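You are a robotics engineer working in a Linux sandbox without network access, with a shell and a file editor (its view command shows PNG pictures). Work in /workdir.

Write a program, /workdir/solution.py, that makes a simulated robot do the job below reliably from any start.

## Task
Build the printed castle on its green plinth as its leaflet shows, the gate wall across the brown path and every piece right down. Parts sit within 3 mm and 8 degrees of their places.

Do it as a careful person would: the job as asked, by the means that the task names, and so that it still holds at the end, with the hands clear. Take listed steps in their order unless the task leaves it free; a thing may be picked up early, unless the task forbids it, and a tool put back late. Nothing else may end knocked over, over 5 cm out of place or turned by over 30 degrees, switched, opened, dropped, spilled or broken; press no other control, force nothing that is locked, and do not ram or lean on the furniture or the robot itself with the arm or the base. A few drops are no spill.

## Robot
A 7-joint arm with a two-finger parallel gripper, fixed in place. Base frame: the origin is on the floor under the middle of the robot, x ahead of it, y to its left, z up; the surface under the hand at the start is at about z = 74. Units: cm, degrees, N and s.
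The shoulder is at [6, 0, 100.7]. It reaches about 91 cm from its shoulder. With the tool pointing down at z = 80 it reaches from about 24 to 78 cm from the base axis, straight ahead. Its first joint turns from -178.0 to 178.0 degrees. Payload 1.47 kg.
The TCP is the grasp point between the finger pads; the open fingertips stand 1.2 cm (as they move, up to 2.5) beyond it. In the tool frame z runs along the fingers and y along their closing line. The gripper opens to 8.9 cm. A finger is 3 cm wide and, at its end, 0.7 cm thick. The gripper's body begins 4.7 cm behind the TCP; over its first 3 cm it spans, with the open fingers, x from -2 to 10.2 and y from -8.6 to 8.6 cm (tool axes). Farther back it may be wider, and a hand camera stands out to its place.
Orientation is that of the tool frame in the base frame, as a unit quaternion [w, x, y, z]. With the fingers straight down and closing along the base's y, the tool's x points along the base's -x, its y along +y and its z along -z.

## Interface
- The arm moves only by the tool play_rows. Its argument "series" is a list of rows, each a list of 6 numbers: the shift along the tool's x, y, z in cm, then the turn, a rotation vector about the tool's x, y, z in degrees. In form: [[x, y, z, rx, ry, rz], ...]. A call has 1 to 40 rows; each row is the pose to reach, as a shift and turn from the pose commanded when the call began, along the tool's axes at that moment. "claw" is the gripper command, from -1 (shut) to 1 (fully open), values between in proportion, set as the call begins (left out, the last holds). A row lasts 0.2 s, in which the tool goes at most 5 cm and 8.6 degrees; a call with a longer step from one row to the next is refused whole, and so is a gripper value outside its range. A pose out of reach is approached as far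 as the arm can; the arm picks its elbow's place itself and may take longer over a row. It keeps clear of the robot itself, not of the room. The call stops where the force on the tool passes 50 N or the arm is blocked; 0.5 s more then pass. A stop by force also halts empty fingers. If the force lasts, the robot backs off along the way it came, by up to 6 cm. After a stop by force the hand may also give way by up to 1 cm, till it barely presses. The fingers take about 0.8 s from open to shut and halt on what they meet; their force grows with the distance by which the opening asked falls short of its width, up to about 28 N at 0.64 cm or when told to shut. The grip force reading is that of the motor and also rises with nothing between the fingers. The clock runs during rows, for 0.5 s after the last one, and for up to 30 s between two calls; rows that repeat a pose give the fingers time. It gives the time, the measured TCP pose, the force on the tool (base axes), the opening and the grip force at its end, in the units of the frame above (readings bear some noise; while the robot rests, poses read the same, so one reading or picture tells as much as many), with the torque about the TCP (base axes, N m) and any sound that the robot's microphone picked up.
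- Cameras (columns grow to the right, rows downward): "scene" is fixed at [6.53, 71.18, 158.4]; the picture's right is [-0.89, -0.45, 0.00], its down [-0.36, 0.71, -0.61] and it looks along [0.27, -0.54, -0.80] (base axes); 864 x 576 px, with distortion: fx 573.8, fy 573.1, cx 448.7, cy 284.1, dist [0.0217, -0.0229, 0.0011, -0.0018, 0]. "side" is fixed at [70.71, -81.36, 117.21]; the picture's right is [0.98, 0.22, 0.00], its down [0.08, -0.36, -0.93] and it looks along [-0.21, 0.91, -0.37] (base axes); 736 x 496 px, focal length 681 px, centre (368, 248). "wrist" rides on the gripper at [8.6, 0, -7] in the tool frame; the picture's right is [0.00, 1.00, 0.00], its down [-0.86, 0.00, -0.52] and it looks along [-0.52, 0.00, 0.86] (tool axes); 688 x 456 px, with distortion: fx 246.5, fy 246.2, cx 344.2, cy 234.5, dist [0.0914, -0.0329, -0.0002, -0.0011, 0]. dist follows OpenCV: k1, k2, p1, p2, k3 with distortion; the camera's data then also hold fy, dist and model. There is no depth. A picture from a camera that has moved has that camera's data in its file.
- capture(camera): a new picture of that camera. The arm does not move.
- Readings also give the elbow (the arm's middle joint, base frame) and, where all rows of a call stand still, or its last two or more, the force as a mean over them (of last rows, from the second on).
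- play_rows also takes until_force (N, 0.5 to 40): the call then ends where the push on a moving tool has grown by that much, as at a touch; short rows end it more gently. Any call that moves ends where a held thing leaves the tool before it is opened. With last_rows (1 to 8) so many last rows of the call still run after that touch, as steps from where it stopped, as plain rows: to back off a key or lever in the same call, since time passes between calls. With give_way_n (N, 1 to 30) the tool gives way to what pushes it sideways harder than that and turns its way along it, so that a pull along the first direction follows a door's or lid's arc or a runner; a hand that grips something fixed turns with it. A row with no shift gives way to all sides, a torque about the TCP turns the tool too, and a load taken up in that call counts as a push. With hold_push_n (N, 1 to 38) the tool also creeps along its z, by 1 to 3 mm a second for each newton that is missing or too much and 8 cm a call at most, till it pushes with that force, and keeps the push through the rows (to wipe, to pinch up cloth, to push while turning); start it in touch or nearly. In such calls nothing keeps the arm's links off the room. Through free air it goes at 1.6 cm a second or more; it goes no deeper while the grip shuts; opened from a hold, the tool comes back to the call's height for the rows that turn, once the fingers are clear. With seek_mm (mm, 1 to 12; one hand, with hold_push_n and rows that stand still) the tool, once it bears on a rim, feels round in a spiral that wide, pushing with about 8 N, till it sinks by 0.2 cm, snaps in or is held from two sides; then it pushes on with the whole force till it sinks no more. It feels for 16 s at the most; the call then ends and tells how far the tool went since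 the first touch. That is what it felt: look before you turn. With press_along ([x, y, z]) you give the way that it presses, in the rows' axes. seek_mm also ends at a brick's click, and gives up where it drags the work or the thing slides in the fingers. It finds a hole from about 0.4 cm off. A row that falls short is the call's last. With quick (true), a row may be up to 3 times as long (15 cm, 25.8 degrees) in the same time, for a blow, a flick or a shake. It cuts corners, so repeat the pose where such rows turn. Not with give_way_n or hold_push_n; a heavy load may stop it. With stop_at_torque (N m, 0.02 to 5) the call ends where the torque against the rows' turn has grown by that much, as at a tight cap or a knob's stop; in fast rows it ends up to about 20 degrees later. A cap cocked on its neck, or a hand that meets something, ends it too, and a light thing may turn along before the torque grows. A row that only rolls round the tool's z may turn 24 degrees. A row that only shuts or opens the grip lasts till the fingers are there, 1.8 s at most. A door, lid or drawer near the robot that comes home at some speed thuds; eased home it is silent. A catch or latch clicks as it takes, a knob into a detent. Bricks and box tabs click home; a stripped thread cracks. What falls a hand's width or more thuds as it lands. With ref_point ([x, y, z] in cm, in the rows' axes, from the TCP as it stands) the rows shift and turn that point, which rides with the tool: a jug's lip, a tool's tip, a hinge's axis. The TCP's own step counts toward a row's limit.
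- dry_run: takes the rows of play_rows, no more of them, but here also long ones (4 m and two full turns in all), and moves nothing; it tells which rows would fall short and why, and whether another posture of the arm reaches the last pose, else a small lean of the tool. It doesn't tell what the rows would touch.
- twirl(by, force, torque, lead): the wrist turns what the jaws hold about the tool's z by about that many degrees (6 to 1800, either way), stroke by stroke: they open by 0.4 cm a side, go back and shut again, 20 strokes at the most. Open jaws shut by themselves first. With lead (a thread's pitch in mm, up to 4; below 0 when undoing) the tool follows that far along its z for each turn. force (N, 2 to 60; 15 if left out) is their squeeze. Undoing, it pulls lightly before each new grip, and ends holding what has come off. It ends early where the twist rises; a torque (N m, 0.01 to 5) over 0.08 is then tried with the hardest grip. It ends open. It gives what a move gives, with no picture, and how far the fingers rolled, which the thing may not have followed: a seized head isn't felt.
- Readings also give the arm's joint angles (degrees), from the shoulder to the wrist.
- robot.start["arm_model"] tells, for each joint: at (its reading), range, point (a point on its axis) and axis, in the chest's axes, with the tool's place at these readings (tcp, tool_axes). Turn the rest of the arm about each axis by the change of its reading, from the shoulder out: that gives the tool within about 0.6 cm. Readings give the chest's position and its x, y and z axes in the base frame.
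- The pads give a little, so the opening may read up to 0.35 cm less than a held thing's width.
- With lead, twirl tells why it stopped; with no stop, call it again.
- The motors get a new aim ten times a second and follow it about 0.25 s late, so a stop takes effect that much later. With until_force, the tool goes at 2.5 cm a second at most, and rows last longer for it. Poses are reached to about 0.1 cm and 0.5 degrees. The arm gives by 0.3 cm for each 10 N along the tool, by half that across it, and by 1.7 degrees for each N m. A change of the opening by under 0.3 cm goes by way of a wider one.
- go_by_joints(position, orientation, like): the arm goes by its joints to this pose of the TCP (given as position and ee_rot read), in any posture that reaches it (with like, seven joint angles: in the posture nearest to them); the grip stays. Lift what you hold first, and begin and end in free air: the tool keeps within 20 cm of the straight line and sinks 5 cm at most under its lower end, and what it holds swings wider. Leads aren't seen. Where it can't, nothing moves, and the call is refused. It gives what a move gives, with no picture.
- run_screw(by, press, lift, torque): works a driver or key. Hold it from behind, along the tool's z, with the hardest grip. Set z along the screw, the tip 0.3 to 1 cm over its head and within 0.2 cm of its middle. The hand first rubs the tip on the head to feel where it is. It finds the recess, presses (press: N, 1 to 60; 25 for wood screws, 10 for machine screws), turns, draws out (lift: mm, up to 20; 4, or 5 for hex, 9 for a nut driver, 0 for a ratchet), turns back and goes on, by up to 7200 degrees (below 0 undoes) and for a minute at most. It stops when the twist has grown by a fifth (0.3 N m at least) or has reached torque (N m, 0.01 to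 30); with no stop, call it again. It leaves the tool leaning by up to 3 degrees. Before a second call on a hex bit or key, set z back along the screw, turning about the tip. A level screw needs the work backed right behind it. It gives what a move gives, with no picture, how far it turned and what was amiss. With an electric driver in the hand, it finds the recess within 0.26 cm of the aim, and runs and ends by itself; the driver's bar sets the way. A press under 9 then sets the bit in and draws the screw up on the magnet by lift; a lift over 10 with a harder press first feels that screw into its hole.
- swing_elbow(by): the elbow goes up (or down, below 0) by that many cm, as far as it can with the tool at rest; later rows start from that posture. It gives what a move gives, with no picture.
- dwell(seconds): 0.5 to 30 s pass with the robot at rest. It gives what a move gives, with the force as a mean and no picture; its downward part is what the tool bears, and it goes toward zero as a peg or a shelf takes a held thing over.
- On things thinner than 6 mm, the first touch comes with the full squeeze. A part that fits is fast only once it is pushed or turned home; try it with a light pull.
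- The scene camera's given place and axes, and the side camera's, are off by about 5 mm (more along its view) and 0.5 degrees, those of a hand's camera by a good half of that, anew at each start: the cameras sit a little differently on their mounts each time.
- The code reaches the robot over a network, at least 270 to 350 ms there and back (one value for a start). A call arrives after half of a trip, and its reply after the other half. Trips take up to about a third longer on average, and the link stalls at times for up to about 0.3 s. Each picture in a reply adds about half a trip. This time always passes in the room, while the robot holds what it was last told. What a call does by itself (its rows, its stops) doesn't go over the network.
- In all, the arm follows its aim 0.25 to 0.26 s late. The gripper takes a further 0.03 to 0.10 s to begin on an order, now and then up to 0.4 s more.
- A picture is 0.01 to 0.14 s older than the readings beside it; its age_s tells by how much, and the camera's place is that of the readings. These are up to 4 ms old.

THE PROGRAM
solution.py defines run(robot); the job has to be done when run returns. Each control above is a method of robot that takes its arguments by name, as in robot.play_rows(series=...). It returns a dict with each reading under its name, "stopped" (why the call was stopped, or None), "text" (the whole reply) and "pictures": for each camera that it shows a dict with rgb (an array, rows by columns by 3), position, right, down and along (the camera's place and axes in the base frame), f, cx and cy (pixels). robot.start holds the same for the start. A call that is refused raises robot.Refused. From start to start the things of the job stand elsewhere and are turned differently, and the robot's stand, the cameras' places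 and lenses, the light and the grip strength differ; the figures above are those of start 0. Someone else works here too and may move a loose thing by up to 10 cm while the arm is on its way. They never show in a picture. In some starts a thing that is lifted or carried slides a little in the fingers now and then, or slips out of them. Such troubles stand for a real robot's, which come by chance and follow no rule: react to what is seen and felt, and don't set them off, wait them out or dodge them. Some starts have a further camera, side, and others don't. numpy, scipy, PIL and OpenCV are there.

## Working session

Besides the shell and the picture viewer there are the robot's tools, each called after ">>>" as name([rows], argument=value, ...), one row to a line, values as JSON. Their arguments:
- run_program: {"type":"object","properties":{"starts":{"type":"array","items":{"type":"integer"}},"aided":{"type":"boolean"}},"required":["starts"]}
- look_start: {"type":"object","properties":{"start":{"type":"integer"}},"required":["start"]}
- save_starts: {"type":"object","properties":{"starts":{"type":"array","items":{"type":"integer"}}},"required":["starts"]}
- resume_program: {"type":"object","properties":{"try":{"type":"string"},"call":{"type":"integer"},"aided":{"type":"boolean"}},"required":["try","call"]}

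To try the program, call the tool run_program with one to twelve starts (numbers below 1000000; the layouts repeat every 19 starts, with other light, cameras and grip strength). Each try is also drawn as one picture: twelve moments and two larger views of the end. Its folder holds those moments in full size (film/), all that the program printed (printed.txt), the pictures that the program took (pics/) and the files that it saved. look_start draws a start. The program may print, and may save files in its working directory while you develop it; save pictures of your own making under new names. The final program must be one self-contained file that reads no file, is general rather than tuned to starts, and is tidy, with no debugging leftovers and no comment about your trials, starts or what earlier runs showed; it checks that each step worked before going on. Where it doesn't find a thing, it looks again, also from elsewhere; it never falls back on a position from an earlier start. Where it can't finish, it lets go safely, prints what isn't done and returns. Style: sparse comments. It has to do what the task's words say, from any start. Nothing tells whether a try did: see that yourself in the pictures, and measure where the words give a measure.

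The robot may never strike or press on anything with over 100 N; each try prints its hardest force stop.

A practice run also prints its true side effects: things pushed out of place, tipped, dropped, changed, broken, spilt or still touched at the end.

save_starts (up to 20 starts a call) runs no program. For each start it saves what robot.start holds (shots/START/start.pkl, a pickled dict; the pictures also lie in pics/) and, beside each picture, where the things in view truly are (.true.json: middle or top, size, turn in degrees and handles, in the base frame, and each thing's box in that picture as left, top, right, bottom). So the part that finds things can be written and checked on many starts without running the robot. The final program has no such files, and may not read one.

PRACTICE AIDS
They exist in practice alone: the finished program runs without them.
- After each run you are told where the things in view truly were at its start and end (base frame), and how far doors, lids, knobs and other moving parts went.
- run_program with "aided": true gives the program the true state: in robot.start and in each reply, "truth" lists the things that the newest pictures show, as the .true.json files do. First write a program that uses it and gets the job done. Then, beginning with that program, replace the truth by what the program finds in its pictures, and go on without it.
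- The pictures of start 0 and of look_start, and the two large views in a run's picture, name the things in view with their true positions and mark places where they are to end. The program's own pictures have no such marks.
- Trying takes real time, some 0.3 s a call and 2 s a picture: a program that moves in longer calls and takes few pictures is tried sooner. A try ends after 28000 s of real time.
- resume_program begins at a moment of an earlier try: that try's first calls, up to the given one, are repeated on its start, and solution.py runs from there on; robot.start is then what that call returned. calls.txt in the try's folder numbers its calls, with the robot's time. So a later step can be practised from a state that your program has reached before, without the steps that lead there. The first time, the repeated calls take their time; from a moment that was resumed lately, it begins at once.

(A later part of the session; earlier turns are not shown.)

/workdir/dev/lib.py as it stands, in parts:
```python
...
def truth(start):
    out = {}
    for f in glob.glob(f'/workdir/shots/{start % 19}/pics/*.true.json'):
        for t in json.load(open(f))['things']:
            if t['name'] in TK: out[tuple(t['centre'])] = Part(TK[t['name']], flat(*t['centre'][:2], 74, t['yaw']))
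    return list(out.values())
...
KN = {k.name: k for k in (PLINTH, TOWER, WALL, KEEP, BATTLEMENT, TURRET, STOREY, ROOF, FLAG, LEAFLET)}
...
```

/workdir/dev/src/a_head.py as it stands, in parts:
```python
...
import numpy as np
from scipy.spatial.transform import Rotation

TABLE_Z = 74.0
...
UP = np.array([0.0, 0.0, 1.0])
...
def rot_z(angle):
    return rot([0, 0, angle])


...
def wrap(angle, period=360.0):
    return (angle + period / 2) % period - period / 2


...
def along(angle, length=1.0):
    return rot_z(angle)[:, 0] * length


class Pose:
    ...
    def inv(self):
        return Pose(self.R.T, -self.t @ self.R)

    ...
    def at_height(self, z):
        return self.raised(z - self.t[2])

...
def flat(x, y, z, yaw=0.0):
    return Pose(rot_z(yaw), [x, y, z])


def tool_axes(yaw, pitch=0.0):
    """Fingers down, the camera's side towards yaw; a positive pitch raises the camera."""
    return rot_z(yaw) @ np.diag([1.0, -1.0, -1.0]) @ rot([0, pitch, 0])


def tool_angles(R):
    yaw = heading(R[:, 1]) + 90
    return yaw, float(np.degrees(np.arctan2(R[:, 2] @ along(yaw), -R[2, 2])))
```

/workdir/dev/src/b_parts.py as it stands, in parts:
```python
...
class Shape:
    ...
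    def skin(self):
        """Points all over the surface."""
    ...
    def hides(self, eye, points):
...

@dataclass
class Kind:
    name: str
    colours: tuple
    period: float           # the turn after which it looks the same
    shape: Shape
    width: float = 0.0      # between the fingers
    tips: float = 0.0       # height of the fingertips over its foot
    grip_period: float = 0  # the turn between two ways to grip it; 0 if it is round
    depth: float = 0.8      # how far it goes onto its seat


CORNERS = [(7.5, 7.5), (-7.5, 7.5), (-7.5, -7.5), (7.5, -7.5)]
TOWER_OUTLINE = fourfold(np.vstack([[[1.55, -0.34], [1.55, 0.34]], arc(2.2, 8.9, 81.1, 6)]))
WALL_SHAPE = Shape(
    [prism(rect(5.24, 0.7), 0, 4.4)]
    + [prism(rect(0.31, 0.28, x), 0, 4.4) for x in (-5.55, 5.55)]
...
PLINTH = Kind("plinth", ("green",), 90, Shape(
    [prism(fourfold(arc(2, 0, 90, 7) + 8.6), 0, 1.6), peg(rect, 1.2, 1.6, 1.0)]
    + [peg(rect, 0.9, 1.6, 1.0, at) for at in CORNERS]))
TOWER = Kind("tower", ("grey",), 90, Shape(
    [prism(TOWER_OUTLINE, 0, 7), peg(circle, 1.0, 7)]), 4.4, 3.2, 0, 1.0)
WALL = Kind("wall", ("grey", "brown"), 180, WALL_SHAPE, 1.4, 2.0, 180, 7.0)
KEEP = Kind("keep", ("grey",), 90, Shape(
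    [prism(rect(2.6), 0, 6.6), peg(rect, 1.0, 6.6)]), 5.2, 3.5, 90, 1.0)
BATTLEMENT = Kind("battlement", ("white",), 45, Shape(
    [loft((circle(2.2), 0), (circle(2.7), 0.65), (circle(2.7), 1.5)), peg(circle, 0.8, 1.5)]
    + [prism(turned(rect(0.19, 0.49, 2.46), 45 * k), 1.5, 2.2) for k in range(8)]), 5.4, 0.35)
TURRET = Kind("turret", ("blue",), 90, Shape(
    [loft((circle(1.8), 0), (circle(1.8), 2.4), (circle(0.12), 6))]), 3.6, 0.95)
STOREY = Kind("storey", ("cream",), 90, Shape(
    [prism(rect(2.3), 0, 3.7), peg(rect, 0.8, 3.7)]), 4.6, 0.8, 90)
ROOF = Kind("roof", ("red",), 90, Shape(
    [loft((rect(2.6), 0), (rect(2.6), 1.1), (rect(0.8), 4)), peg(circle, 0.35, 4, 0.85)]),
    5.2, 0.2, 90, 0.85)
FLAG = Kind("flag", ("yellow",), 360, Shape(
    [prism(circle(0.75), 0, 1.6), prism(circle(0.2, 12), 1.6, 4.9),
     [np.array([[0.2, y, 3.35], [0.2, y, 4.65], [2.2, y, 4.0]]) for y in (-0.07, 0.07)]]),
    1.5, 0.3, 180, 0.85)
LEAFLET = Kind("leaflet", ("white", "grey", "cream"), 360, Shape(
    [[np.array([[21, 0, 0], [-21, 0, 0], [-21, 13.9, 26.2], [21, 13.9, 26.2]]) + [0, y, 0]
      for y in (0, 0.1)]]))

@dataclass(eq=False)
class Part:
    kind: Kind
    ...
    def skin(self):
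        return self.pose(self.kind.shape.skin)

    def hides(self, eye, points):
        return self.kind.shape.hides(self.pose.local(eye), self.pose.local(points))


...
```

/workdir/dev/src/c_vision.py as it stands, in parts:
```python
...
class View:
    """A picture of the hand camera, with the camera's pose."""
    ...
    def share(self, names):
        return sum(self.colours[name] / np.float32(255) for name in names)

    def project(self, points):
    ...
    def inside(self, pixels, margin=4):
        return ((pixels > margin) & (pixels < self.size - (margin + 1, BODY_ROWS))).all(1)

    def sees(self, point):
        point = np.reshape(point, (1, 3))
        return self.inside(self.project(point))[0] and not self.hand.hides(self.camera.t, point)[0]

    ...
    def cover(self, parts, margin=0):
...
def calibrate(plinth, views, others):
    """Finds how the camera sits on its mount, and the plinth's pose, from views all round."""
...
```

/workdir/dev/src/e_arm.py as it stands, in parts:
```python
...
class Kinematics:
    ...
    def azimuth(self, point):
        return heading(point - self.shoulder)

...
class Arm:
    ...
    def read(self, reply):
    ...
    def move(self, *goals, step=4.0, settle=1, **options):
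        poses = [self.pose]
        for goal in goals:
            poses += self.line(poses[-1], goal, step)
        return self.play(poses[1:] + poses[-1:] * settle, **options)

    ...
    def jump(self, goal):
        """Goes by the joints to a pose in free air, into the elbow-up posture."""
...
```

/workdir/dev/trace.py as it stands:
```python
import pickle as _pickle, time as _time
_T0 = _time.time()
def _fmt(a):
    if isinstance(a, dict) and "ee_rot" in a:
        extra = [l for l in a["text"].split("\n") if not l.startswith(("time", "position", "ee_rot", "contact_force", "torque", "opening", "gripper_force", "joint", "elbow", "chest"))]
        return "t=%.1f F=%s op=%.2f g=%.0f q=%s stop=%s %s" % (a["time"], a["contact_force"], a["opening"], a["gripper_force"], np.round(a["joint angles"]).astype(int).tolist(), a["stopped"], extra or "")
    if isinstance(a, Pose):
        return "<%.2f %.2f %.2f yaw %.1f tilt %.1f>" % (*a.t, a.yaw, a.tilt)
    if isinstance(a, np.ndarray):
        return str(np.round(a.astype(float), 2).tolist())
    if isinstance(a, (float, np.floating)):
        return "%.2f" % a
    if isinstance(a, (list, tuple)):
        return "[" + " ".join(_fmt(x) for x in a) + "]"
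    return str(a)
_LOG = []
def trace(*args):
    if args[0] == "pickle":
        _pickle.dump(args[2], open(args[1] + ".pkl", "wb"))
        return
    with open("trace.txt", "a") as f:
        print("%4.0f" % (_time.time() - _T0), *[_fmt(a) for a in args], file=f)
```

View /workdir/v/m1.png

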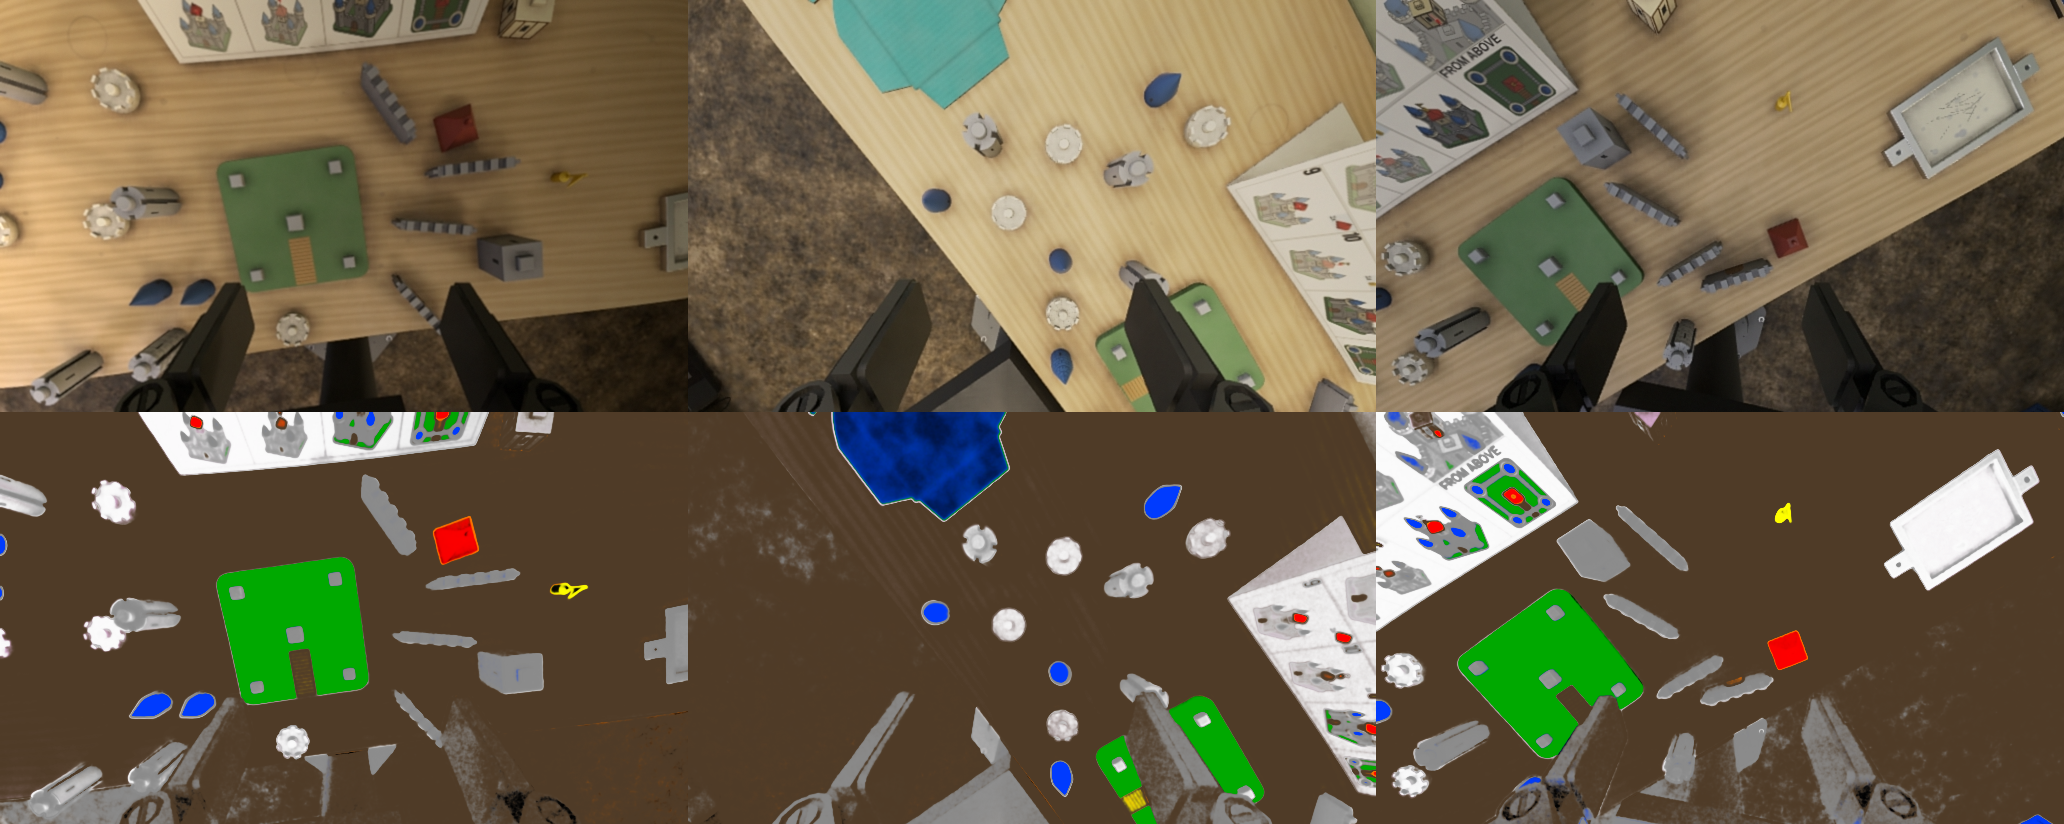

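```bash
cd /workdir && cat > dev/e4.py <<'EOF'
def run(robot):
    arm = Arm(robot)
    k = arm.kin
    def ring(az, r, pitch):
        return Pose(tool_axes(az, pitch), k.shoulder * [1, 1, 0] + along(az, r) + UP * 106)
    def goto(az, r, pitch):
        a0 = k.azimuth(arm.pose.t); r0 = np.linalg.norm((arm.pose.t - k.shoulder)[:2]); p0 = tool_angles(arm.pose.R)[1]
        n = int(abs(az - a0) / 10) + 1
        why = arm.move(*[ring(a0 + (az - a0) * s, r0 + (r - r0) * s, p0 + (pitch - p0) * s) for s in np.arange(1, n + 1) / n])
        if why: print(why, az, r)
        if abs(arm.joints[2]) > 15:
            arm.read(robot.swing_elbow(by=15)); trace('swing', arm.reply)
    arm.move(arm.pose.at_height(108))
    az0 = k.azimuth(arm.pose.t)
    if not arm.jump(Pose(tool_axes(az0), k.shoulder * [1, 1, 0] + along(az0, 42) + UP * 108)): print('nojump')
    for az in np.arange(-50, 101, 25.):
        goto(az, 39, 10); robot.capture(camera='wrist')
    for az in np.arange(95, -50, -17.5):
        goto(az, 60, 31); robot.capture(camera='wrist')
    pl = [t for t in robot.start['truth'] if 'plinth' in t['name']][0]
    c = np.array(pl['centre']); az = k.azimuth(c)
    goto(az, 45, 0)
    for rel, pitch, dist in ((-120, 0, 25), (0, 8, 24), (120, 0, 25)):
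        R = tool_axes(az + rel, pitch)
        p = c - (R @ [-0.517, 0, 0.856]) * dist - R @ [8.6, 0, -7]
        y0 = tool_angles(arm.pose.R)[0]; r0 = wrap(y0 - az)
        mid = Pose(tool_axes(az + (r0 + rel) / 2, pitch), (arm.pose.t + p) / 2)
        why = arm.move(mid, Pose(R, p)); robot.capture(camera='wrist')
        if why: print(why)
EOF
cat dev/src/a_head.py dev/src/e_arm.py dev/trace.py dev/e4.py > solution.py; df -h /workdir | tail -1; cat runs/006_start1/pics/005_wrist.json
```

```text
/dev/vda        252G  1.9G   80G   3% /
{"position": [39.51, -39.86, 114.78], "right": [-0.7665, -0.6422, 0.0048], "down": [-0.6337, 0.7574, 0.1577], "along": [-0.1049, 0.1178, -0.9875], "f": 246.5, "cx": 344.2, "cy": 234.5, "fy": 246.2, "dist": [0.0914, -0.0329, -0.0002, -0.0011, 0], "model": "radial", "age_s": 0.09}
```

>>> run_program(starts=[0,1,2,3,4,5,6,7,8,9], aided=true)

```text
start 0: the program ran to its end; ended at 80 s after 50 calls; force stops 0; side effects: none; picture: runs/007_start0/film.png
truly, at the start (base frame, cm): castle plinth middle [52.7, 18.7, 75.3], turned -45.0 degrees; round tower middle [57.8, 33.9, 77.9], turned -142.0 degrees; tower battlement middle [31.3, 44.1, 75.2], turned -144.0 degrees; pointed turret middle [33.2, 22.5, 77.0], turned 98.0 degrees; round tower middle [36.4, 10.1, 77.9], turned -122.0 degrees; tower battlement middle [27.2, 30.8, 75.2], turned 112.0 degrees; pointed turret middle [15.8, 31.5, 77.0], turned 42.0 degrees; round tower middle [39.7, 48.3, 77.9], turned -69.0 degrees; tower battlement middle [36.0, 34.4, 75.2], turned 120.0 degrees; pointed turret middle [19.4, 47.3, 77.0], turned -81.0 degrees; round tower middle [48.6, 41.0, 77.9], turned -91.0 degrees; tower battlement middle [32.8, 56.2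, 75.2], turned -174.0 degrees; pointed turret middle [8.7, 37.2, 77.0], turned -121.0 degrees; plain wall middle [64.4, -8.7, 76.6], turned 127.0 degrees; plain wall middle [68.6, -2.7, 76.6], turned 124.0 degrees; plain wall middle [74.9, 12.0, 76.6], turned 79.0 degrees
truly, at the end (base frame, cm): castle plinth middle [52.7, 18.7, 75.3], turned -45.0 degrees; round tower middle [57.8, 33.9, 77.9], turned -142.0 degrees; tower battlement middle [31.3, 44.1, 75.2], turned -144.0 degrees; pointed turret middle [33.2, 22.5, 77.0], turned 98.0 degrees; round tower middle [36.4, 10.1, 77.9], turned -122.0 degrees; tower battlement middle [27.2, 30.8, 75.2], turned 112.0 degrees; pointed turret middle [15.8, 31.5, 77.0], turned 42.0 degrees; round tower middle [39.7, 48.3, 77.9], turned -69.0 degrees; tower battlement middle [36.0, 34.4, 75.2], turned 120.0 degrees; pointed turret middle [19.4, 47.3, 77.0], turned -81.0 degrees; round tower middle [48.6, 41.0, 77.9], turned -91.0 degrees; tower battlement middle [32.8, 56.2, 75.2], turned -174.0 degrees; pointed turret middle [8.7, 37.2, 77.0], turned -121.0 degrees; plain wall middle [64.4, -8.7, 76.6], turned 127.0 degrees; plain wall middle [68.6, -2.7, 76.6], turned 124.0 degrees; plain wall middle [74.9, 12.0, 76.6], turned 79.0 degrees

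start 1: the program ran to its end; ended at 81 s after 50 calls; force stops 0; side effects: none; picture: runs/007_start1/film.png
truly, at the start (base frame, cm): castle plinth middle [55.5, 1.0, 75.3], turned -90.0 degrees; round tower middle [38.2, 24.8, 77.9], turned 103.0 degrees; tower battlement middle [37.6, 4.6, 75.2], turned 148.0 degrees; pointed turret middle [75.2, 43.3, 77.0], turned 179.0 degrees; round tower middle [36.6, 39.9, 77.9], turned -117.0 degrees; tower battlement middle [59.6, 29.4, 75.2], turned 136.0 degrees; pointed turret middle [68.5, 46.1, 77.0], turned 1.0 degrees; round tower middle [61.4, 20.8, 77.9], turned -93.0 degrees; tower battlement middle [60.7, 46.6, 75.2], turned 10.0 degrees; pointed turret middle [46.4, 18.4, 77.0], turned 151.0 degrees; round tower middle [80.0, 35.5, 77.9], turned -29.0 degrees; tower battlement middle [77.3, 22.6, 75.2], turned 141.0 degrees; pointed turret middle [47.4, 25.3, 77.0], turned 147.0 degrees; plain wall middle [52.0, -20.0, 76.6], turned 77.0 degrees; plain wall middle [59.7, -26.1, 76.6], turned -92.0 degrees; plain wall middle [70.0, -15.2, 76.6], turned -150.0 degrees
truly, at the end (base frame, cm): castle plinth middle [55.5, 1.0, 75.3], turned -90.0 degrees; round tower middle [38.2, 24.8, 77.9], turned 103.0 degrees; tower battlement middle [37.6, 4.6, 75.2], turned 148.0 degrees; pointed turret middle [75.2, 43.3, 77.0], turned 179.0 degrees; round tower middle [36.6, 39.9, 77.9], turned -117.0 degrees; tower battlement middle [59.6, 29.4, 75.2], turned 136.0 degrees; pointed turret middle [68.5, 46.1, 77.0], turned 1.0 degrees; round tower middle [61.4, 20.8, 77.9], turned -93.0 degrees; tower battlement middle [60.7, 46.6, 75.2], turned 10.0 degrees; pointed turret middle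 [46.4, 18.4, 77.0], turned 151.0 degrees; round tower middle [80.0, 35.5, 77.9], turned -29.0 degrees; tower battlement middle [77.3, 22.6, 75.2], turned 141.0 degrees; pointed turret middle [47.4, 25.3, 77.0], turned 147.0 degrees; plain wall middle [52.0, -20.0, 76.6], turned 77.0 degrees; plain wall middle [59.7, -26.1, 76.6], turned -92.0 degrees; plain wall middle [70.0, -15.2, 76.6], turned -150.0 degrees

start 2: the program ran to its end; ended at 82 s after 50 calls; force stops 0; side effects: none; picture: runs/007_start2/film.png
truly, at the start (base frame, cm): castle plinth middle [52.5, 19.5, 75.3], turned -44.0 degrees; round tower middle [45.5, 3.9, 77.9], turned 124.0 degrees; tower battlement middle [21.6, 24.1, 75.2], turned -171.0 degrees; pointed turret middle [29.8, 50.7, 77.0], turned 46.0 degrees; round tower middle [32.6, 22.8, 77.9], turned -111.0 degrees; tower battlement middle [11.7, 38.3, 75.2], turned -7.0 degrees; pointed turret middle [47.3, 36.1, 77.0], turned 16.0 degrees; round tower middle [16.7, 47.0, 77.9], turned -157.0 degrees; tower battlement middle [43.5, 46.9, 75.2], turned 16.0 degrees; pointed turret middle [52.1, 61.9, 77.0], turned 13.0 degrees; round tower middle [56.9, 36.0, 77.9], turned -136.0 degrees; tower battlement middle [39.2, 33.2, 75.2], turned -58.0 degrees; pointed turret middle [45.3, 56.5, 77.0], turned -45.0 degrees; plain wall middle [64.0, -0.5, 76.6], turned -22.0 degrees; plain wall middle [67.9, 6.7, 76.6], turned -40.0 degrees; plain wall middle [78.7, 9.6, 76.6], turned -126.0 degrees
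truly, at the end (base frame, cm): castle plinth middle [52.5, 19.5, 75.3], turned -44.0 degrees; round tower middle [45.5, 3.9, 77.9], turned 124.0 degrees; tower battlement middle [21.6, 24.1, 75.2], turned -171.0 degrees; pointed turret middle [29.8, 50.7, 77.0], turned 46.0 degrees; round tower middle [32.6, 22.8, 77.9], turned -111.0 degrees; tower battlement middle [11.7, 38.3, 75.2], turned -7.0 degrees; pointed turret middle [47.3, 36.1, 77.0], turned 16.0 degrees; round tower middle [16.7, 47.0, 77.9], turned -157.0 degrees; tower battlement middle [43.5, 46.9, 75.2], turned 16.0 degrees; pointed turret middle [52.1, 61.9, 77.0], turned 13.0 degrees; round tower middle [56.9, 36.0, 77.9], turned -136.0 degrees; tower battlement middle [39.2, 33.2, 75.2], turned -58.0 degrees; pointed turret middle [45.3, 56.5, 77.0], turned -45.0 degrees; plain wall middle [64.0, -0.5, 76.6], turned -22.0 degrees; plain wall middle [67.9, 6.7, 76.6], turned -40.0 degrees; plain wall middle [78.7, 9.6, 76.6], turned -126.0 degrees

start 3: the program ran to its end; ended at 87 s after 50 calls; force stops 0; side effects: none; picture: runs/007_start3/film.png
truly, at the start (base frame, cm): castle plinth middle [40.0, 5.2, 75.3], turned -93.0 degrees; round tower middle [23.1, -0.4, 77.9], turned 149.0 degrees; tower battlement middle [28.8, 23.6, 75.2], turned -103.0 degrees; pointed turret middle [23.7, 16.3, 77.0], turned 153.0 degrees; round tower middle [35.1, 52.9, 77.9], turned -46.0 degrees; tower battlement middle [62.1, 35.7, 75.2], turned -112.0 degrees; pointed turret middle [23.4, 50.3, 77.0], turned -129.0 degrees; round tower middle [48.9, 37.5, 77.9], turned -59.0 degrees; tower battlement middle [31.4, 42.4, 75.2], turned 75.0 degrees; pointed turret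 middle [59.3, 43.8, 77.0], turned -172.0 degrees; round tower middle [42.2, 22.2, 77.9], turned 100.0 degrees; tower battlement middle [44.1, 45.9, 75.2], turned -134.0 degrees; pointed turret middle [33.6, 31.2, 77.0], turned 21.0 degrees; plain wall middle [33.4, -16.6, 76.6], turned -70.0 degrees; plain wall middle [40.4, -14.4, 76.6], turned -83.0 degrees; plain wall middle [55.0, -16.4, 76.6], turned -132.0 degrees
truly, at the end (base frame, cm): castle plinth middle [40.0, 5.2, 75.3], turned -93.0 degrees; round tower middle [23.1, -0.4, 77.9], turned 149.0 degrees; tower battlement middle [28.8, 23.6, 75.2], turned -103.0 degrees; pointed turret middle [23.7, 16.3, 77.0], turned 153.0 degrees; round tower middle [35.1, 52.9, 77.9], turned -46.0 degrees; tower battlement middle [62.1, 35.7, 75.2], turned -112.0 degrees; pointed turret middle [23.4, 50.3, 77.0], turned -129.0 degrees; round tower middle [48.9, 37.5, 77.9], turned -59.0 degrees; tower battlement middle [31.4, 42.4, 75.2], turned 75.0 degrees; pointed turret middle [59.3, 43.8, 77.0], turned -172.0 degrees; round tower middle [42.2, 22.2, 77.9], turned 100.0 degrees; tower battlement middle [44.1, 45.9, 75.2], turned -134.0 degrees; pointed turret middle [33.6, 31.2, 77.0], turned 21.0 degrees; plain wall middle [33.4, -16.6, 76.6], turned -70.0 degrees; plain wall middle [40.4, -14.4, 76.6], turned -83.0 degrees; plain wall middle [55.0, -16.4, 76.6], turned -132.0 degrees

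start 4: the program ran to its end; ended at 83 s after 50 calls; force stops 0; side effects: none; picture: runs/007_start4/film.png
truly, at the start (base frame, cm): castle plinth middle [59.8, 25.8, 75.3], turned -45.0 degrees; round tower middle [46.5, 37.6, 77.9], turned -18.0 degrees; tower battlement middle [36.9, 29.6, 75.2], turned -72.0 degrees; pointed turret middle [41.1, 21.2, 77.0], turned 158.0 degrees; round tower middle [29.6, 35.8, 77.9], turned 160.0 degrees; tower battlement middle [67.8, 43.2, 75.2], turned 112.0 degrees; pointed turret middle [34.8, 53.2, 77.0], turned 158.0 degrees; round tower middle [53.2, 64.2, 77.9], turned 150.0 degrees; tower battlement middle [41.0, 44.0, 75.2], turned -55.0 degrees; pointed turret middle [24.7, 42.0, 77.0], turned -95.0 degrees; round tower middle [57.0, 46.1, 77.9], turned 168.0 degrees; tower battlement middle [51.4, 53.7, 75.2], turned -142.0 degrees; pointed turret middle [24.3, 57.0, 77.0], turned -40.0 degrees; plain wall middle [70.2, 6.5, 76.6], turned 135.0 degrees; plain wall middle [73.5, 11.0, 76.6], turned -50.0 degrees; plain wall middle [88.9, 17.7, 76.6], turned -59.0 degrees
truly, at the end (base frame, cm): castle plinth middle [59.8, 25.8, 75.3], turned -45.0 degrees; round tower middle [46.5, 37.6, 77.9], turned -18.0 degrees; tower battlement middle [36.9, 29.6, 75.2], turned -72.0 degrees; pointed turret middle [41.1, 21.2, 77.0], turned 158.0 degrees; round tower middle [29.6, 35.8, 77.9], turned 160.0 degrees; tower battlement middle [67.8, 43.2, 75.2], turned 112.0 degrees; pointed turret middle [34.8, 53.2, 77.0], turned 158.0 degrees; round tower middle [53.2, 64.2, 77.9], turned 150.0 degrees; tower battlement middle [41.0, 44.0, 75.2], turned -55.0 degrees; pointed turret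 middle [24.7, 42.0, 77.0], turned -95.0 degrees; round tower middle [57.0, 46.1, 77.9], turned 168.0 degrees; tower battlement middle [51.4, 53.7, 75.2], turned -142.0 degrees; pointed turret middle [24.3, 57.0, 77.0], turned -40.0 degrees; plain wall middle [70.2, 6.5, 76.6], turned 135.0 degrees; plain wall middle [73.5, 11.0, 76.6], turned -50.0 degrees; plain wall middle [88.9, 17.7, 76.6], turned -59.0 degrees

start 5: the program ran to its end; ended at 82 s after 51 calls; force stops 0; side effects: none; picture: runs/007_start5/film.png
truly, at the start (base frame, cm): castle plinth middle [55.5, 1.0, 75.3], turned -90.0 degrees; round tower middle [45.6, 41.2, 77.9], turned -178.0 degrees; tower battlement middle [38.5, 26.9, 75.2], turned -91.0 degrees; pointed turret middle [39.0, 43.6, 77.0], turned 63.0 degrees; round tower middle [46.2, 21.6, 77.9], turned -96.0 degrees; tower battlement middle [59.4, 26.5, 75.2], turned -89.0 degrees; pointed turret middle [60.9, 19.0, 77.0], turned 69.0 degrees; round tower middle [64.0, 40.0, 77.9], turned 133.0 degrees; tower battlement middle [38.3, 16.0, 75.2], turned -168.0 degrees; pointed turret middle [54.4, 16.8, 77.0], turned 140.0 degrees; round tower middle [68.3, 19.1, 77.9], turned 172.0 degrees; tower battlement middle [80.5, 29.2, 75.2], turned 22.0 degrees; pointed turret middle [70.2, 29.9, 77.0], turned -67.0 degrees; plain wall middle [43.7, -28.3, 76.6], turned -4.0 degrees; plain wall middle [50.4, -14.3, 76.6], turned 26.0 degrees; plain wall middle [69.8, -16.8, 76.6], turned -114.0 degrees
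truly, at the end (base frame, cm): castle plinth middle [55.5, 1.0, 75.3], turned -90.0 degrees; round tower middle [45.6, 41.2, 77.9], turned -178.0 degrees; tower battlement middle [38.5, 26.9, 75.2], turned -91.0 degrees; pointed turret middle [39.0, 43.6, 77.0], turned 63.0 degrees; round tower middle [46.2, 21.6, 77.9], turned -96.0 degrees; tower battlement middle [59.4, 26.5, 75.2], turned -89.0 degrees; pointed turret middle [60.9, 19.0, 77.0], turned 69.0 degrees; round tower middle [64.0, 40.0, 77.9], turned 133.0 degrees; tower battlement middle [38.3, 16.0, 75.2], turned -168.0 degrees; pointed turret middle [54.4, 16.8, 77.0], turned 140.0 degrees; round tower middle [68.3, 19.1, 77.9], turned 172.0 degrees; tower battlement middle [80.5, 29.2, 75.2], turned 22.0 degrees; pointed turret middle [70.2, 29.9, 77.0], turned -67.0 degrees; plain wall middle [43.7, -28.3, 76.6], turned -4.0 degrees; plain wall middle [50.4, -14.3, 76.6], turned 26.0 degrees; plain wall middle [69.8, -16.8, 76.6], turned -114.0 degrees

start 6: the program ran to its end; ended at 85 s after 51 calls; force stops 0; side effects: none; picture: runs/007_start6/film.png
truly, at the start (base frame, cm): castle plinth middle [55.5, 11.0, 75.3], turned -90.0 degrees; round tower middle [74.0, 38.0, 77.9], turned -73.0 degrees; tower battlement middle [64.8, 36.7, 75.2], turned -98.0 degrees; pointed turret middle [68.4, 26.8, 77.0], turned 72.0 degrees; round tower middle [38.0, 15.2, 77.9], turned -141.0 degrees; tower battlement middle [45.4, 52.4, 75.2], turned 79.0 degrees; pointed turret middle [70.6, 47.4, 77.0], turned 75.0 degrees; round tower middle [39.8, 39.3, 77.9], turned -61.0 degrees; tower battlement middle [53.8, 38.4, 75.2], turned 161.0 degrees; pointed turret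 middle [38.4, 22.7, 77.0], turned -37.0 degrees; round tower middle [56.0, 27.9, 77.9], turned -163.0 degrees; tower battlement middle [70.5, 8.4, 75.2], turned -91.0 degrees; pointed turret middle [54.7, 47.0, 77.0], turned 129.0 degrees; plain wall middle [38.8, -0.3, 76.6], turned -107.0 degrees; plain wall middle [54.0, -16.2, 76.6], turned -47.0 degrees; plain wall middle [61.5, -12.6, 76.6], turned -83.0 degrees
truly, at the end (base frame, cm): castle plinth middle [55.5, 11.0, 75.3], turned -90.0 degrees; round tower middle [74.0, 38.0, 77.9], turned -73.0 degrees; tower battlement middle [64.8, 36.7, 75.2], turned -98.0 degrees; pointed turret middle [68.4, 26.8, 77.0], turned 72.0 degrees; round tower middle [38.0, 15.2, 77.9], turned -141.0 degrees; tower battlement middle [45.4, 52.4, 75.2], turned 79.0 degrees; pointed turret middle [70.6, 47.4, 77.0], turned 75.0 degrees; round tower middle [39.8, 39.3, 77.9], turned -61.0 degrees; tower battlement middle [53.8, 38.4, 75.2], turned 161.0 degrees; pointed turret middle [38.4, 22.7, 77.0], turned -37.0 degrees; round tower middle [56.0, 27.9, 77.9], turned -163.0 degrees; tower battlement middle [70.5, 8.4, 75.2], turned -91.0 degrees; pointed turret middle [54.7, 47.0, 77.0], turned 129.0 degrees; plain wall middle [38.8, -0.3, 76.6], turned -107.0 degrees; plain wall middle [54.0, -16.2, 76.6], turned -47.0 degrees; plain wall middle [61.5, -12.6, 76.6], turned -83.0 degrees

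start 7: the program ran to its end; ended at 80 s after 50 calls; force stops 0; side effects: none; picture: runs/007_start7/film.png
truly, at the start (base frame, cm): castle plinth middle [56.2, 29.3, 75.3], turned -45.0 degrees; round tower middle [37.3, 53.9, 77.9], turned 33.0 degrees; tower battlement middle [29.6, 37.4, 75.2], turned 53.0 degrees; pointed turret middle [34.6, 43.7, 77.0], turned -2.0 degrees; round tower middle [17.9, 50.2, 77.9], turned -171.0 degrees; tower battlement middle [28.4, 66.6, 75.2], turned -95.0 degrees; pointed turret middle [38.8, 24.1, 77.0], turned 112.0 degrees; round tower middle [48.9, 49.0, 77.9], turned 28.0 degrees; tower battlement middle [41.8, 38.3, 75.2], turned -92.0 degrees; pointed turret middle [26.3, 54.1, 77.0], turned 8.0 degrees; round tower middle [39.9, 75.0, 77.9], turned 42.0 degrees; tower battlement middle [54.9, 62.5, 75.2], turned -152.0 degrees; pointed turret middle [41.6, 59.9, 77.0], turned 2.0 degrees; plain wall middle [64.9, 10.4, 76.6], turned -40.0 degrees; plain wall middle [69.4, 11.4, 76.6], turned -41.0 degrees; plain wall middle [77.8, 25.6, 76.6], turned 174.0 degrees
truly, at the end (base frame, cm): castle plinth middle [56.2, 29.3, 75.3], turned -45.0 degrees; round tower middle [37.3, 53.9, 77.9], turned 33.0 degrees; tower battlement middle [29.6, 37.4, 75.2], turned 53.0 degrees; pointed turret middle [34.6, 43.7, 77.0], turned -2.0 degrees; round tower middle [17.9, 50.2, 77.9], turned -171.0 degrees; tower battlement middle [28.4, 66.6, 75.2], turned -95.0 degrees; pointed turret middle [38.8, 24.1, 77.0], turned 112.0 degrees; round tower middle [48.9, 49.0, 77.9], turned 28.0 degrees; tower battlement middle [41.8, 38.3, 75.2], turned -92.0 degrees; pointed turret middle [26.3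, 54.1, 77.0], turned 8.0 degrees; round tower middle [39.9, 75.0, 77.9], turned 42.0 degrees; tower battlement middle [54.9, 62.5, 75.2], turned -152.0 degrees; pointed turret middle [41.6, 59.9, 77.0], turned 2.0 degrees; plain wall middle [64.9, 10.4, 76.6], turned -40.0 degrees; plain wall middle [69.4, 11.4, 76.6], turned -41.0 degrees; plain wall middle [77.8, 25.6, 76.6], turned 174.0 degrees

start 8: the program ran to its end; ended at 83 s after 50 calls; force stops 0; side effects: none; picture: runs/007_start8/film.png
truly, at the start (base frame, cm): castle plinth middle [41.1, 34.5, 75.3], turned -39.0 degrees; round tower middle [16.5, 38.2, 77.9], turned 118.0 degrees; tower battlement middle [11.8, 44.3, 75.2], turned -45.0 degrees; pointed turret middle [1.5, 47.3, 77.0], turned 161.0 degrees; round tower middle [34.4, 71.8, 77.9], turned -103.0 degrees; tower battlement middle [9.2, 52.4, 75.2], turned 150.0 degrees; pointed turret middle [6.6, 62.3, 77.0], turned -69.0 degrees; round tower middle [17.9, 68.8, 77.9], turned -124.0 degrees; tower battlement middle [24.2, 43.6, 75.2], turned -32.0 degrees; pointed turret middle [29.4, 23.4, 77.0], turned -86.0 degrees; round tower middle [31.6, 50.4, 77.9], turned 69.0 degrees; tower battlement middle [26.8, 56.1, 75.2], turned -51.0 degrees; pointed turret middle [17.6, 59.5, 77.0], turned -158.0 degrees; plain wall middle [56.9, 20.9, 76.6], turned -37.0 degrees; plain wall middle [61.2, 5.6, 76.6], turned -121.0 degrees; plain wall middle [61.4, 25.4, 76.6], turned 155.0 degrees
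truly, at the end (base frame, cm): castle plinth middle [41.1, 34.5, 75.3], turned -39.0 degrees; round tower middle [16.5, 38.2, 77.9], turned 118.0 degrees; tower battlement middle [11.8, 44.3, 75.2], turned -45.0 degrees; pointed turret middle [1.5, 47.3, 77.0], turned 161.0 degrees; round tower middle [34.4, 71.8, 77.9], turned -103.0 degrees; tower battlement middle [9.2, 52.4, 75.2], turned 150.0 degrees; pointed turret middle [6.6, 62.3, 77.0], turned -69.0 degrees; round tower middle [17.9, 68.8, 77.9], turned -124.0 degrees; tower battlement middle [24.2, 43.6, 75.2], turned -32.0 degrees; pointed turret middle [29.4, 23.4, 77.0], turned -86.0 degrees; round tower middle [31.6, 50.4, 77.9], turned 69.0 degrees; tower battlement middle [26.8, 56.1, 75.2], turned -51.0 degrees; pointed turret middle [17.6, 59.5, 77.0], turned -158.0 degrees; plain wall middle [56.9, 20.9, 76.6], turned -37.0 degrees; plain wall middle [61.2, 5.6, 76.6], turned -121.0 degrees; plain wall middle [61.4, 25.4, 76.6], turned 155.0 degrees

start 9: the program ran to its end; ended at 83 s after 50 calls; force stops 0; side effects: none; picture: runs/007_start9/film.png
truly, at the start (base frame, cm): castle plinth middle [49.1, 29.3, 75.3], turned -45.0 degrees; round tower middle [25.4, 31.4, 77.9], turned 86.0 degrees; tower battlement middle [4.8, 51.9, 75.2], turned 99.0 degrees; pointed turret middle [32.0, 25.8, 77.0], turned -168.0 degrees; round tower middle [40.5, 55.1, 77.9], turned -103.0 degrees; tower battlement middle [28.0, 62.4, 75.2], turned -145.0 degrees; pointed turret middle [48.0, 65.0, 77.0], turned -85.0 degrees; round tower middle [15.4, 42.1, 77.9], turned -2.0 degrees; tower battlement middle [35.5, 48.3, 75.2], turned -38.0 degrees; pointed turret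 middle [19.0, 49.8, 77.0], turned -56.0 degrees; round tower middle [60.0, 44.3, 77.9], turned 176.0 degrees; tower battlement middle [27.6, 42.2, 75.2], turned 58.0 degrees; pointed turret middle [35.3, 37.8, 77.0], turned -66.0 degrees; plain wall middle [57.4, 0.7, 76.6], turned -111.0 degrees; plain wall middle [61.0, 13.0, 76.6], turned -69.0 degrees; plain wall middle [71.5, 22.2, 76.6], turned -100.0 degrees
truly, at the end (base frame, cm): castle plinth middle [49.1, 29.3, 75.3], turned -45.0 degrees; round tower middle [25.4, 31.4, 77.9], turned 86.0 degrees; tower battlement middle [4.8, 51.9, 75.2], turned 99.0 degrees; pointed turret middle [32.0, 25.8, 77.0], turned -168.0 degrees; round tower middle [40.5, 55.1, 77.9], turned -103.0 degrees; tower battlement middle [28.0, 62.4, 75.2], turned -145.0 degrees; pointed turret middle [48.0, 65.0, 77.0], turned -85.0 degrees; round tower middle [15.4, 42.1, 77.9], turned -2.0 degrees; tower battlement middle [35.5, 48.3, 75.2], turned -38.0 degrees; pointed turret middle [19.0, 49.8, 77.0], turned -56.0 degrees; round tower middle [60.0, 44.3, 77.9], turned 176.0 degrees; tower battlement middle [27.6, 42.2, 75.2], turned 58.0 degrees; pointed turret middle [35.3, 37.8, 77.0], turned -66.0 degrees; plain wall middle [57.4, 0.7, 76.6], turned -111.0 degrees; plain wall middle [61.0, 13.0, 76.6], turned -69.0 degrees; plain wall middle [71.5, 22.2, 76.6], turned -100.0 degrees
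```

```bash
cd /workdir && cat > dev/src/d_search.py <<'EOF'
# ---------------------------------------------------------------- finding parts

@functools.cache
def template(kind, rest, step):
    """Points within a resting part, and points just round it."""
    pose = kind.rests[rest]
    corners = pose(kind.shape.corners)
    span = np.abs(corners[:, :2]).max() + 3 * step
    line = np.arange(-span, span, step / 2)
    grid = np.stack(np.meshgrid(line, line, np.arange(0.4, corners[:, 2].max(), 1.6 * step)), -1)
    within = np.stack([Part(kind, pose).hides(UP * 500, grid[:, :, k].reshape(-1, 3))
                       for k in range(grid.shape[2])], -1).reshape(grid.shape[:3])
    near, far = (ndimage.binary_dilation(within, np.ones((3, 3, 1)), n) for n in (1, 4))
    pick = np.random.default_rng(0).permutation
    return pick(grid[within])[:150], pick(grid[far & ~near])[:150]


def evidence(view, kind):
    return view.share(kind.colours) - 1.5 * view.share(["wood"])


def hull(kind, views, masks, low, shape, step):
    """For each cell of a block of space, how much it looks like the kind in all views."""
    cells = low + np.indices(shape).reshape(3, -1).T * [step, step, 1.6 * step]
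    total, seen = np.zeros(len(cells)), np.zeros(len(cells))
    for view, mask in zip(views, masks):
        pixels = view.project(cells)
        index = np.nonzero(view.inside(pixels, 1))[0]
        u, v = np.round(pixels[index]).astype(int).T
        free = ~mask[v, u]
        total[index[free]] += evidence(view, kind)[v[free], u[free]]
        seen[index[free]] += 1
    return np.clip(total / np.maximum(seen, min(2, len(views))), -0.5, 1).reshape(shape)


def candidates(kind, views, masks, area, rests, level):
    """Rough poses at which the pictures' colours match the kind's shape, best first."""
    step = 0.5 if kind.shape.radius < 10 else 1.5
    low = np.array([*area[0], level + 0.4])
    shape = np.ceil((area[1] - area[0]) / step).astype(int)
    floor = hull(kind, views, masks, low + UP * 0.8, (*shape, 1), step)[..., 0]
    blobs, _ = ndimage.label(ndimage.binary_dilation(floor > 0.05, iterations=2))
    found = []
    for label, window in enumerate(ndimage.find_objects(blobs), 1):
        cells = np.argwhere(blobs == label)
        if floor[tuple(cells.T)].clip(0).sum() * step ** 2 < kind.shape.radius ** 2 / 30:
            continue
        pad = int(2 * kind.shape.radius / step) + 5
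        corner = cells.min(0) - pad
        size = (*(np.ptp(cells, axis=0) + 2 * pad), int(kind.shape.height / (1.6 * step)) + 2)
        space = hull(kind, views, masks, low + [*corner * step, 0], size, step)
        cells = np.c_[cells - corner, np.zeros(len(cells), int)]
        for rest in rests:
            inner, outer = template(kind, rest, step)
            turn = min(30, 60 * step / np.hypot(*inner[:, :2].T).max())
            yaws = np.arange(0, 360 if rest else kind.period, turn)
            scores = []
            for yaw in yaws:
                means = []
                for points in (inner, outer):
                    shifts = np.round((points @ rot_z(yaw).T - UP * 0.4) / [step, step, 1.6 * step])
                    strides = np.array([size[1] * size[2], size[2], 1])
                    index = (cells @ strides)[:, None] + (shifts.astype(int) @ strides)
                    means.append(space.take(index, mode="clip").mean(1))
                scores.append(means[0] - 0.7 * np.maximum(means[1], -0.3))
            best, scores = np.argmax(scores, 0), np.max(scores, 0)
            while scores.max() > 0.25:
                i = scores.argmax()
                x, y = low[:2] + (cells[i, :2] + corner) * step
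                found.append((scores[i], flat(x, y, level, yaws[best[i]]) * kind.rests[rest]))
                scores[np.linalg.norm(cells - cells[i], axis=1) < 6] = 0
    return sorted(found, key=lambda item: -item[0])


def fill(part, views, masks):
    """How well the colours within a part's outline suit it."""
    total = count = 0
    for view, mask in zip(views, masks):
        window, outline = view.outline(part)
        outline &= ~mask[window]
        total += (view.share(part.kind.colours)[window][outline]).sum()
        count += outline.sum()
    return total / max(count, 1)


def overlap(a, b):
    """Whether two parts claim the same room."""
    if np.linalg.norm(a.middle - b.middle) > a.kind.shape.radius + b.kind.shape.radius:
        return False
    for p, q in ((a, b), (b, a)):
        core = p.middle + 0.7 * (p.skin[::5] - p.middle)
        if (q.hides(q.middle + UP * 500, core) & q.hides(q.middle - UP * 500, core)).mean() > 0.1:
            return True
    return False


def find(wanted, views, area, known, fallen=False, level=TABLE_Z):
    """Looks in an area for so many parts of each kind, apart from the known ones."""
    masks = [view.cover([view.hand, *known], 2) for view in views]
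    rated = []
    for kind, count in wanted.items():
        rests = range(len(kind.rests)) if fallen else [0]
        for score, pose in candidates(kind, views, masks, area, rests, level)[:2 * count + 6]:
            part = Part(kind, pose)
            near = sorted((v for v in views if v.sees(part.middle)),
                          key=lambda v: np.linalg.norm(v.camera.t - part.middle))[:6]
            reaches = COARSE if kind.shape.radius < 10 else (12, 10, 8, 6) + COARSE
            _, edges, points = fit([part], near, known, reaches=reaches)
            colour = fill(part, views, masks)
            trace("candidate", kind.name, part.pose, score, edges, points, colour)
            if edges > 0.5 and colour > 0.3 and points > 25:
                rated.append((edges + 0.3 * colour + 0.3 * score, part))
    found = []
    for _, part in sorted(rated, key=lambda item: -item[0]):
        room = not any(overlap(part, other) for other in [*found, *known])
        if room and sum(p.kind is part.kind for p in found) < wanted[part.kind]:
            found.append(part)
    return found


EOF
python3 - <<'EOF'
p='/workdir/dev/src/b_parts.py'
s=open(p).read()
s=s.replace("@dataclass\nclass Kind","@dataclass(eq=False)\nclass Kind")
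s=s.replace('''    depth: float = 0.8      # how far it goes onto its seat
''','''    depth: float = 0.8      # how far it goes onto its seat

    @functools.cached_property
    def rests(self):
        """The ways in which it can lie on the bench, upright first."""
        return [Pose()]
''')
s=s.replace('("grey",)','("grey", "white")').replace('("grey", "brown")','("grey", "white", "brown")').replace('("white",), 45','("white", "cream"), 45').replace('("cream",), 90','("cream", "white"), 90')
open(p,'w').write(s)
p='/workdir/dev/src/a_head.py'
s=open(p).read()
s=s.replace("from scipy.spatial.transform","from scipy import ndimage\nfrom scipy.spatial.transform")
open(p,'w').write(s)
EOF
cat >> dev/lib.py <<'EOF'
def pic(f):
    d = json.load(open(f[:-4] + '.json')); d['rgb'] = cv2.imread(f)[..., ::-1]; return d
def load7(s, mount=None):
    return [View(pic(f), 8.87, mount or Pose()) for f in sorted(glob.glob(f'/workdir/runs/007_start{s}/pics/*_wrist.png'))[1:]]
AREA = np.array([[-15., -70], [105, 95]])
COUNTS = {TOWER: 4, WALL: 4, KEEP: 1, BATTLEMENT: 4, TURRET: 4, STOREY: 1, ROOF: 1, FLAG: 1}
EOF
cat > /tmp/t5.py <<'EOF'
exec(open('/workdir/dev/lib.py').read())
out={}
for s in map(int,sys.argv[1:]):
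    TR=[]
    def trace(*a): TR.append(a)
    V=load7(s); T=truth(s); t=time.time()
    pl=find({PLINTH:1},V,AREA,[]); t1=time.time()-t
    m,q=calibrate(pl[0],V,[]); t=time.time()
    lf=find({LEAFLET:1},V,AREA,pl); t2=time.time()-t; t=time.time()
    P=find(COUNTS,V,AREA,pl+lf); t3=time.time()-t
    miss=[(p.kind.name,p.pose.t[:2]) for p in T if not any(q.kind is p.kind and np.linalg.norm(q.pose.t-p.pose.t)<.4 for q in P+pl)]
    print(s,'t %.1f %.1f %.1f'%(t1,t2,t3),len(P),'miss',miss,[k.name for k in COUNTS if sum(p.kind is k for p in P)<COUNTS[k]],'leaf',[((pl[0].pose.inv()*l.pose).t,round((pl[0].pose.inv()*l.pose).yaw)) for l in lf])
    acc=set(id(p.pose) for p in P+pl+lf)
    for k in KN:
        r=[a for a in TR if a[1]==k]
        print('   ',k[:4],' '.join('%s%.0f/%.0f/%.0f'%('*' if id(a[2]) in acc else '',100*a[3],100*a[4],100*a[6]) for a in r[:COUNTS.get(KN[k],1)+3]))
    pickle.dump((m.R,m.t,[(p.kind.name,p.pose.R,p.pose.t) for p in pl+lf+P]),open(f'/workdir/dev/found{s}.pkl','wb'))
EOF
python3 /tmp/t5.py 0 3 4
```

```text
Traceback (most recent call last):
  File "/tmp/t5.py", line 8, in <module>
    m,q=calibrate(pl[0],V,[]); t=time.time()
                  ~~^^^
IndexError: list index out of range
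```

```bash
cd /workdir && cat > /tmp/t6.py <<'EOF'
exec(open('/workdir/dev/lib.py').read())
def trace(*a): print(a[1],a[2].t,a[2].yaw,a[3:])
V=load7(0)
masks=[v.cover([v.hand],2) for v in V]
print([len(x) for x in template(PLINTH,0,1.5)], template(PLINTH,0,1.5)[0][:3])
f=hull(PLINTH,V,masks,np.array([-15,-70,75.2]),(80,110,1),1.5); print(f.max())
print(find({PLINTH:1},V,AREA,[]))
EOF
python3 /tmp/t6.py
```

```text
[150, 150] [[-3.1   5.15  0.4 ]
 [ 7.4   3.65  0.4 ]
 [-6.1  -6.85  0.4 ]]
0.9960784316062927
plinth [52.32 18.59 74.  ] 44.13441471059007 (np.float64(0.8939513419911798), np.float32(0.31165308), 3227, np.float64(0.8319115907859991))
plinth [59.81 24.55 74.  ] 33.80137786701429 (np.float64(0.3766824539565474), np.float32(0.09802485), 2856, np.float64(0.49762609825448806))
plinth [47.85 27.44 74.  ] 18.076059378391758 (np.float64(0.34900025108914734), np.float32(0.09968592), 2984, np.float64(0.45400760385474775))
plinth [59.95 12.66 74.  ] 59.260338541212576 (np.float64(0.34531036563448314), np.float32(0.063089155), 2992, np.float64(0.4354422271486849))
plinth [45.31 12.12 74.  ] 40.22206476255951 (np.float64(0.29200297224647387), np.float32(0.13884534), 2973, np.float64(0.4431612258577445))
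[]
```

```bash
cd /workdir && sed -i "s/pl=find({PLINTH:1},V,AREA,\[\]);/pl=[Part(PLINTH,candidates(PLINTH,V,[v.cover([v.hand],2) for v in V],AREA,[0],74)[0][1])];/" /tmp/t5.py && python3 /tmp/t5.py 0 3 4 | sed 's/array//g'
```

```text
0 t 0.6 1.4 13.5 13 miss [('tower', ([57.8, 33.9])), ('tower', ([36.4, 10.1])), ('battlement', ([27.2, 30.8])), ('tower', ([39.7, 48.3])), ('tower', ([48.6, 41. ])), ('battlement', ([32.8, 56.2]))] ['tower', 'battlement', 'storey'] leaf []
    plin 
    towe 111/47/86 106/32/90 102/48/83 96/33/84 75/21/90 67/16/88 65/12/90
    wall *102/58/93 *95/65/82 *94/73/82 *88/68/80 72/19/71 71/13/89 68/29/67
    keep *89/67/93 75/21/67 68/19/59 65/23/60
    batt 78/46/69 *78/64/70 74/50/68 *74/54/69 62/11/85 58/9/73 56/11/78
    turr *111/74/78 *103/80/69 *103/85/70 *101/76/72 39/19/39 34/23/33 34/11/38
    stor 69/22/78 62/21/52 61/22/51 61/13/61
    roof *99/74/75
    flag *71/74/79
    leaf 67/19/90 65/18/61 56/19/86 55/23/53
3 t 0.5 1.3 12.4 3 miss [('plinth', ([40. ,  5.2])), ('tower', ([23.1, -0.4])), ('battlement', ([28.8, 23.6])), ('turret', ([23.7, 16.3])), ('tower', ([35.1, 52.9])), ('battlement', ([62.1, 35.7])), ('turret', ([23.4, 50.3])), ('tower', ([48.9, 37.5])), ('battlement', ([31.4, 42.4])), ('turret', ([59.3, 43.8])), ('tower', ([42.2, 22.2])), ('battlement', ([44.1, 45.9])), ('turret', ([33.6, 31.2])), ('wall', ([ 33.4, -16.6])), ('wall', ([ 40.4, -14.4])), ('wall', ([ 55. , -16.4]))] ['tower', 'wall', 'keep', 'battlement', 'turret', 'storey', 'roof', 'flag'] leaf []
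    plin 
    towe 87/35/76 86/34/80 79/14/85 74/41/71 66/34/65 61/32/80 60/14/43
    wall 88/41/83 71/40/77 68/25/82 65/17/41 63/46/63 62/19/59 62/14/83
    keep 91/48/83 67/31/77 63/18/38 61/18/76
    batt 73/47/65 62/44/69 55/9/74 54/31/63 52/12/86 52/41/60 52/10/91
    turr *107/62/71 *99/67/71 *98/62/69 98/30/67 35/11/38 34/12/40 33/17/33
    stor 64/20/12 61/16/76 60/26/52 59/24/50
    roof 100/46/79 29/16/48
    flag 50/49/67
    leaf 69/21/77 61/23/76 58/18/71 55/34/73
4 t 0.4 1.4 13.8 18 miss [('battlement', ([67.8, 43.2]))] ['battlement', 'storey'] leaf []
    plin 
    towe *110/54/90 *108/59/85 *107/60/87 *98/60/81 73/23/87 69/19/86 63/22/61
    wall *103/73/89 *98/80/83 *97/81/83 *78/67/92 70/35/78 69/38/70 63/28/91
    keep *98/83/92 73/26/58 72/21/63 69/25/55
    batt *79/70/71 *77/70/61 *74/72/68 72/39/66 60/15/81 57/28/76 56/24/80
    turr *112/84/83 *109/93/76 *109/94/77 *89/83/50 33/14/36 32/21/32 32/12/34
    stor 67/18/79 64/30/50 63/32/45 61/26/49
    roof *104/81/82
    flag *69/75/78
    leaf 60/33/91 60/24/78 58/33/46 53/16/81
```

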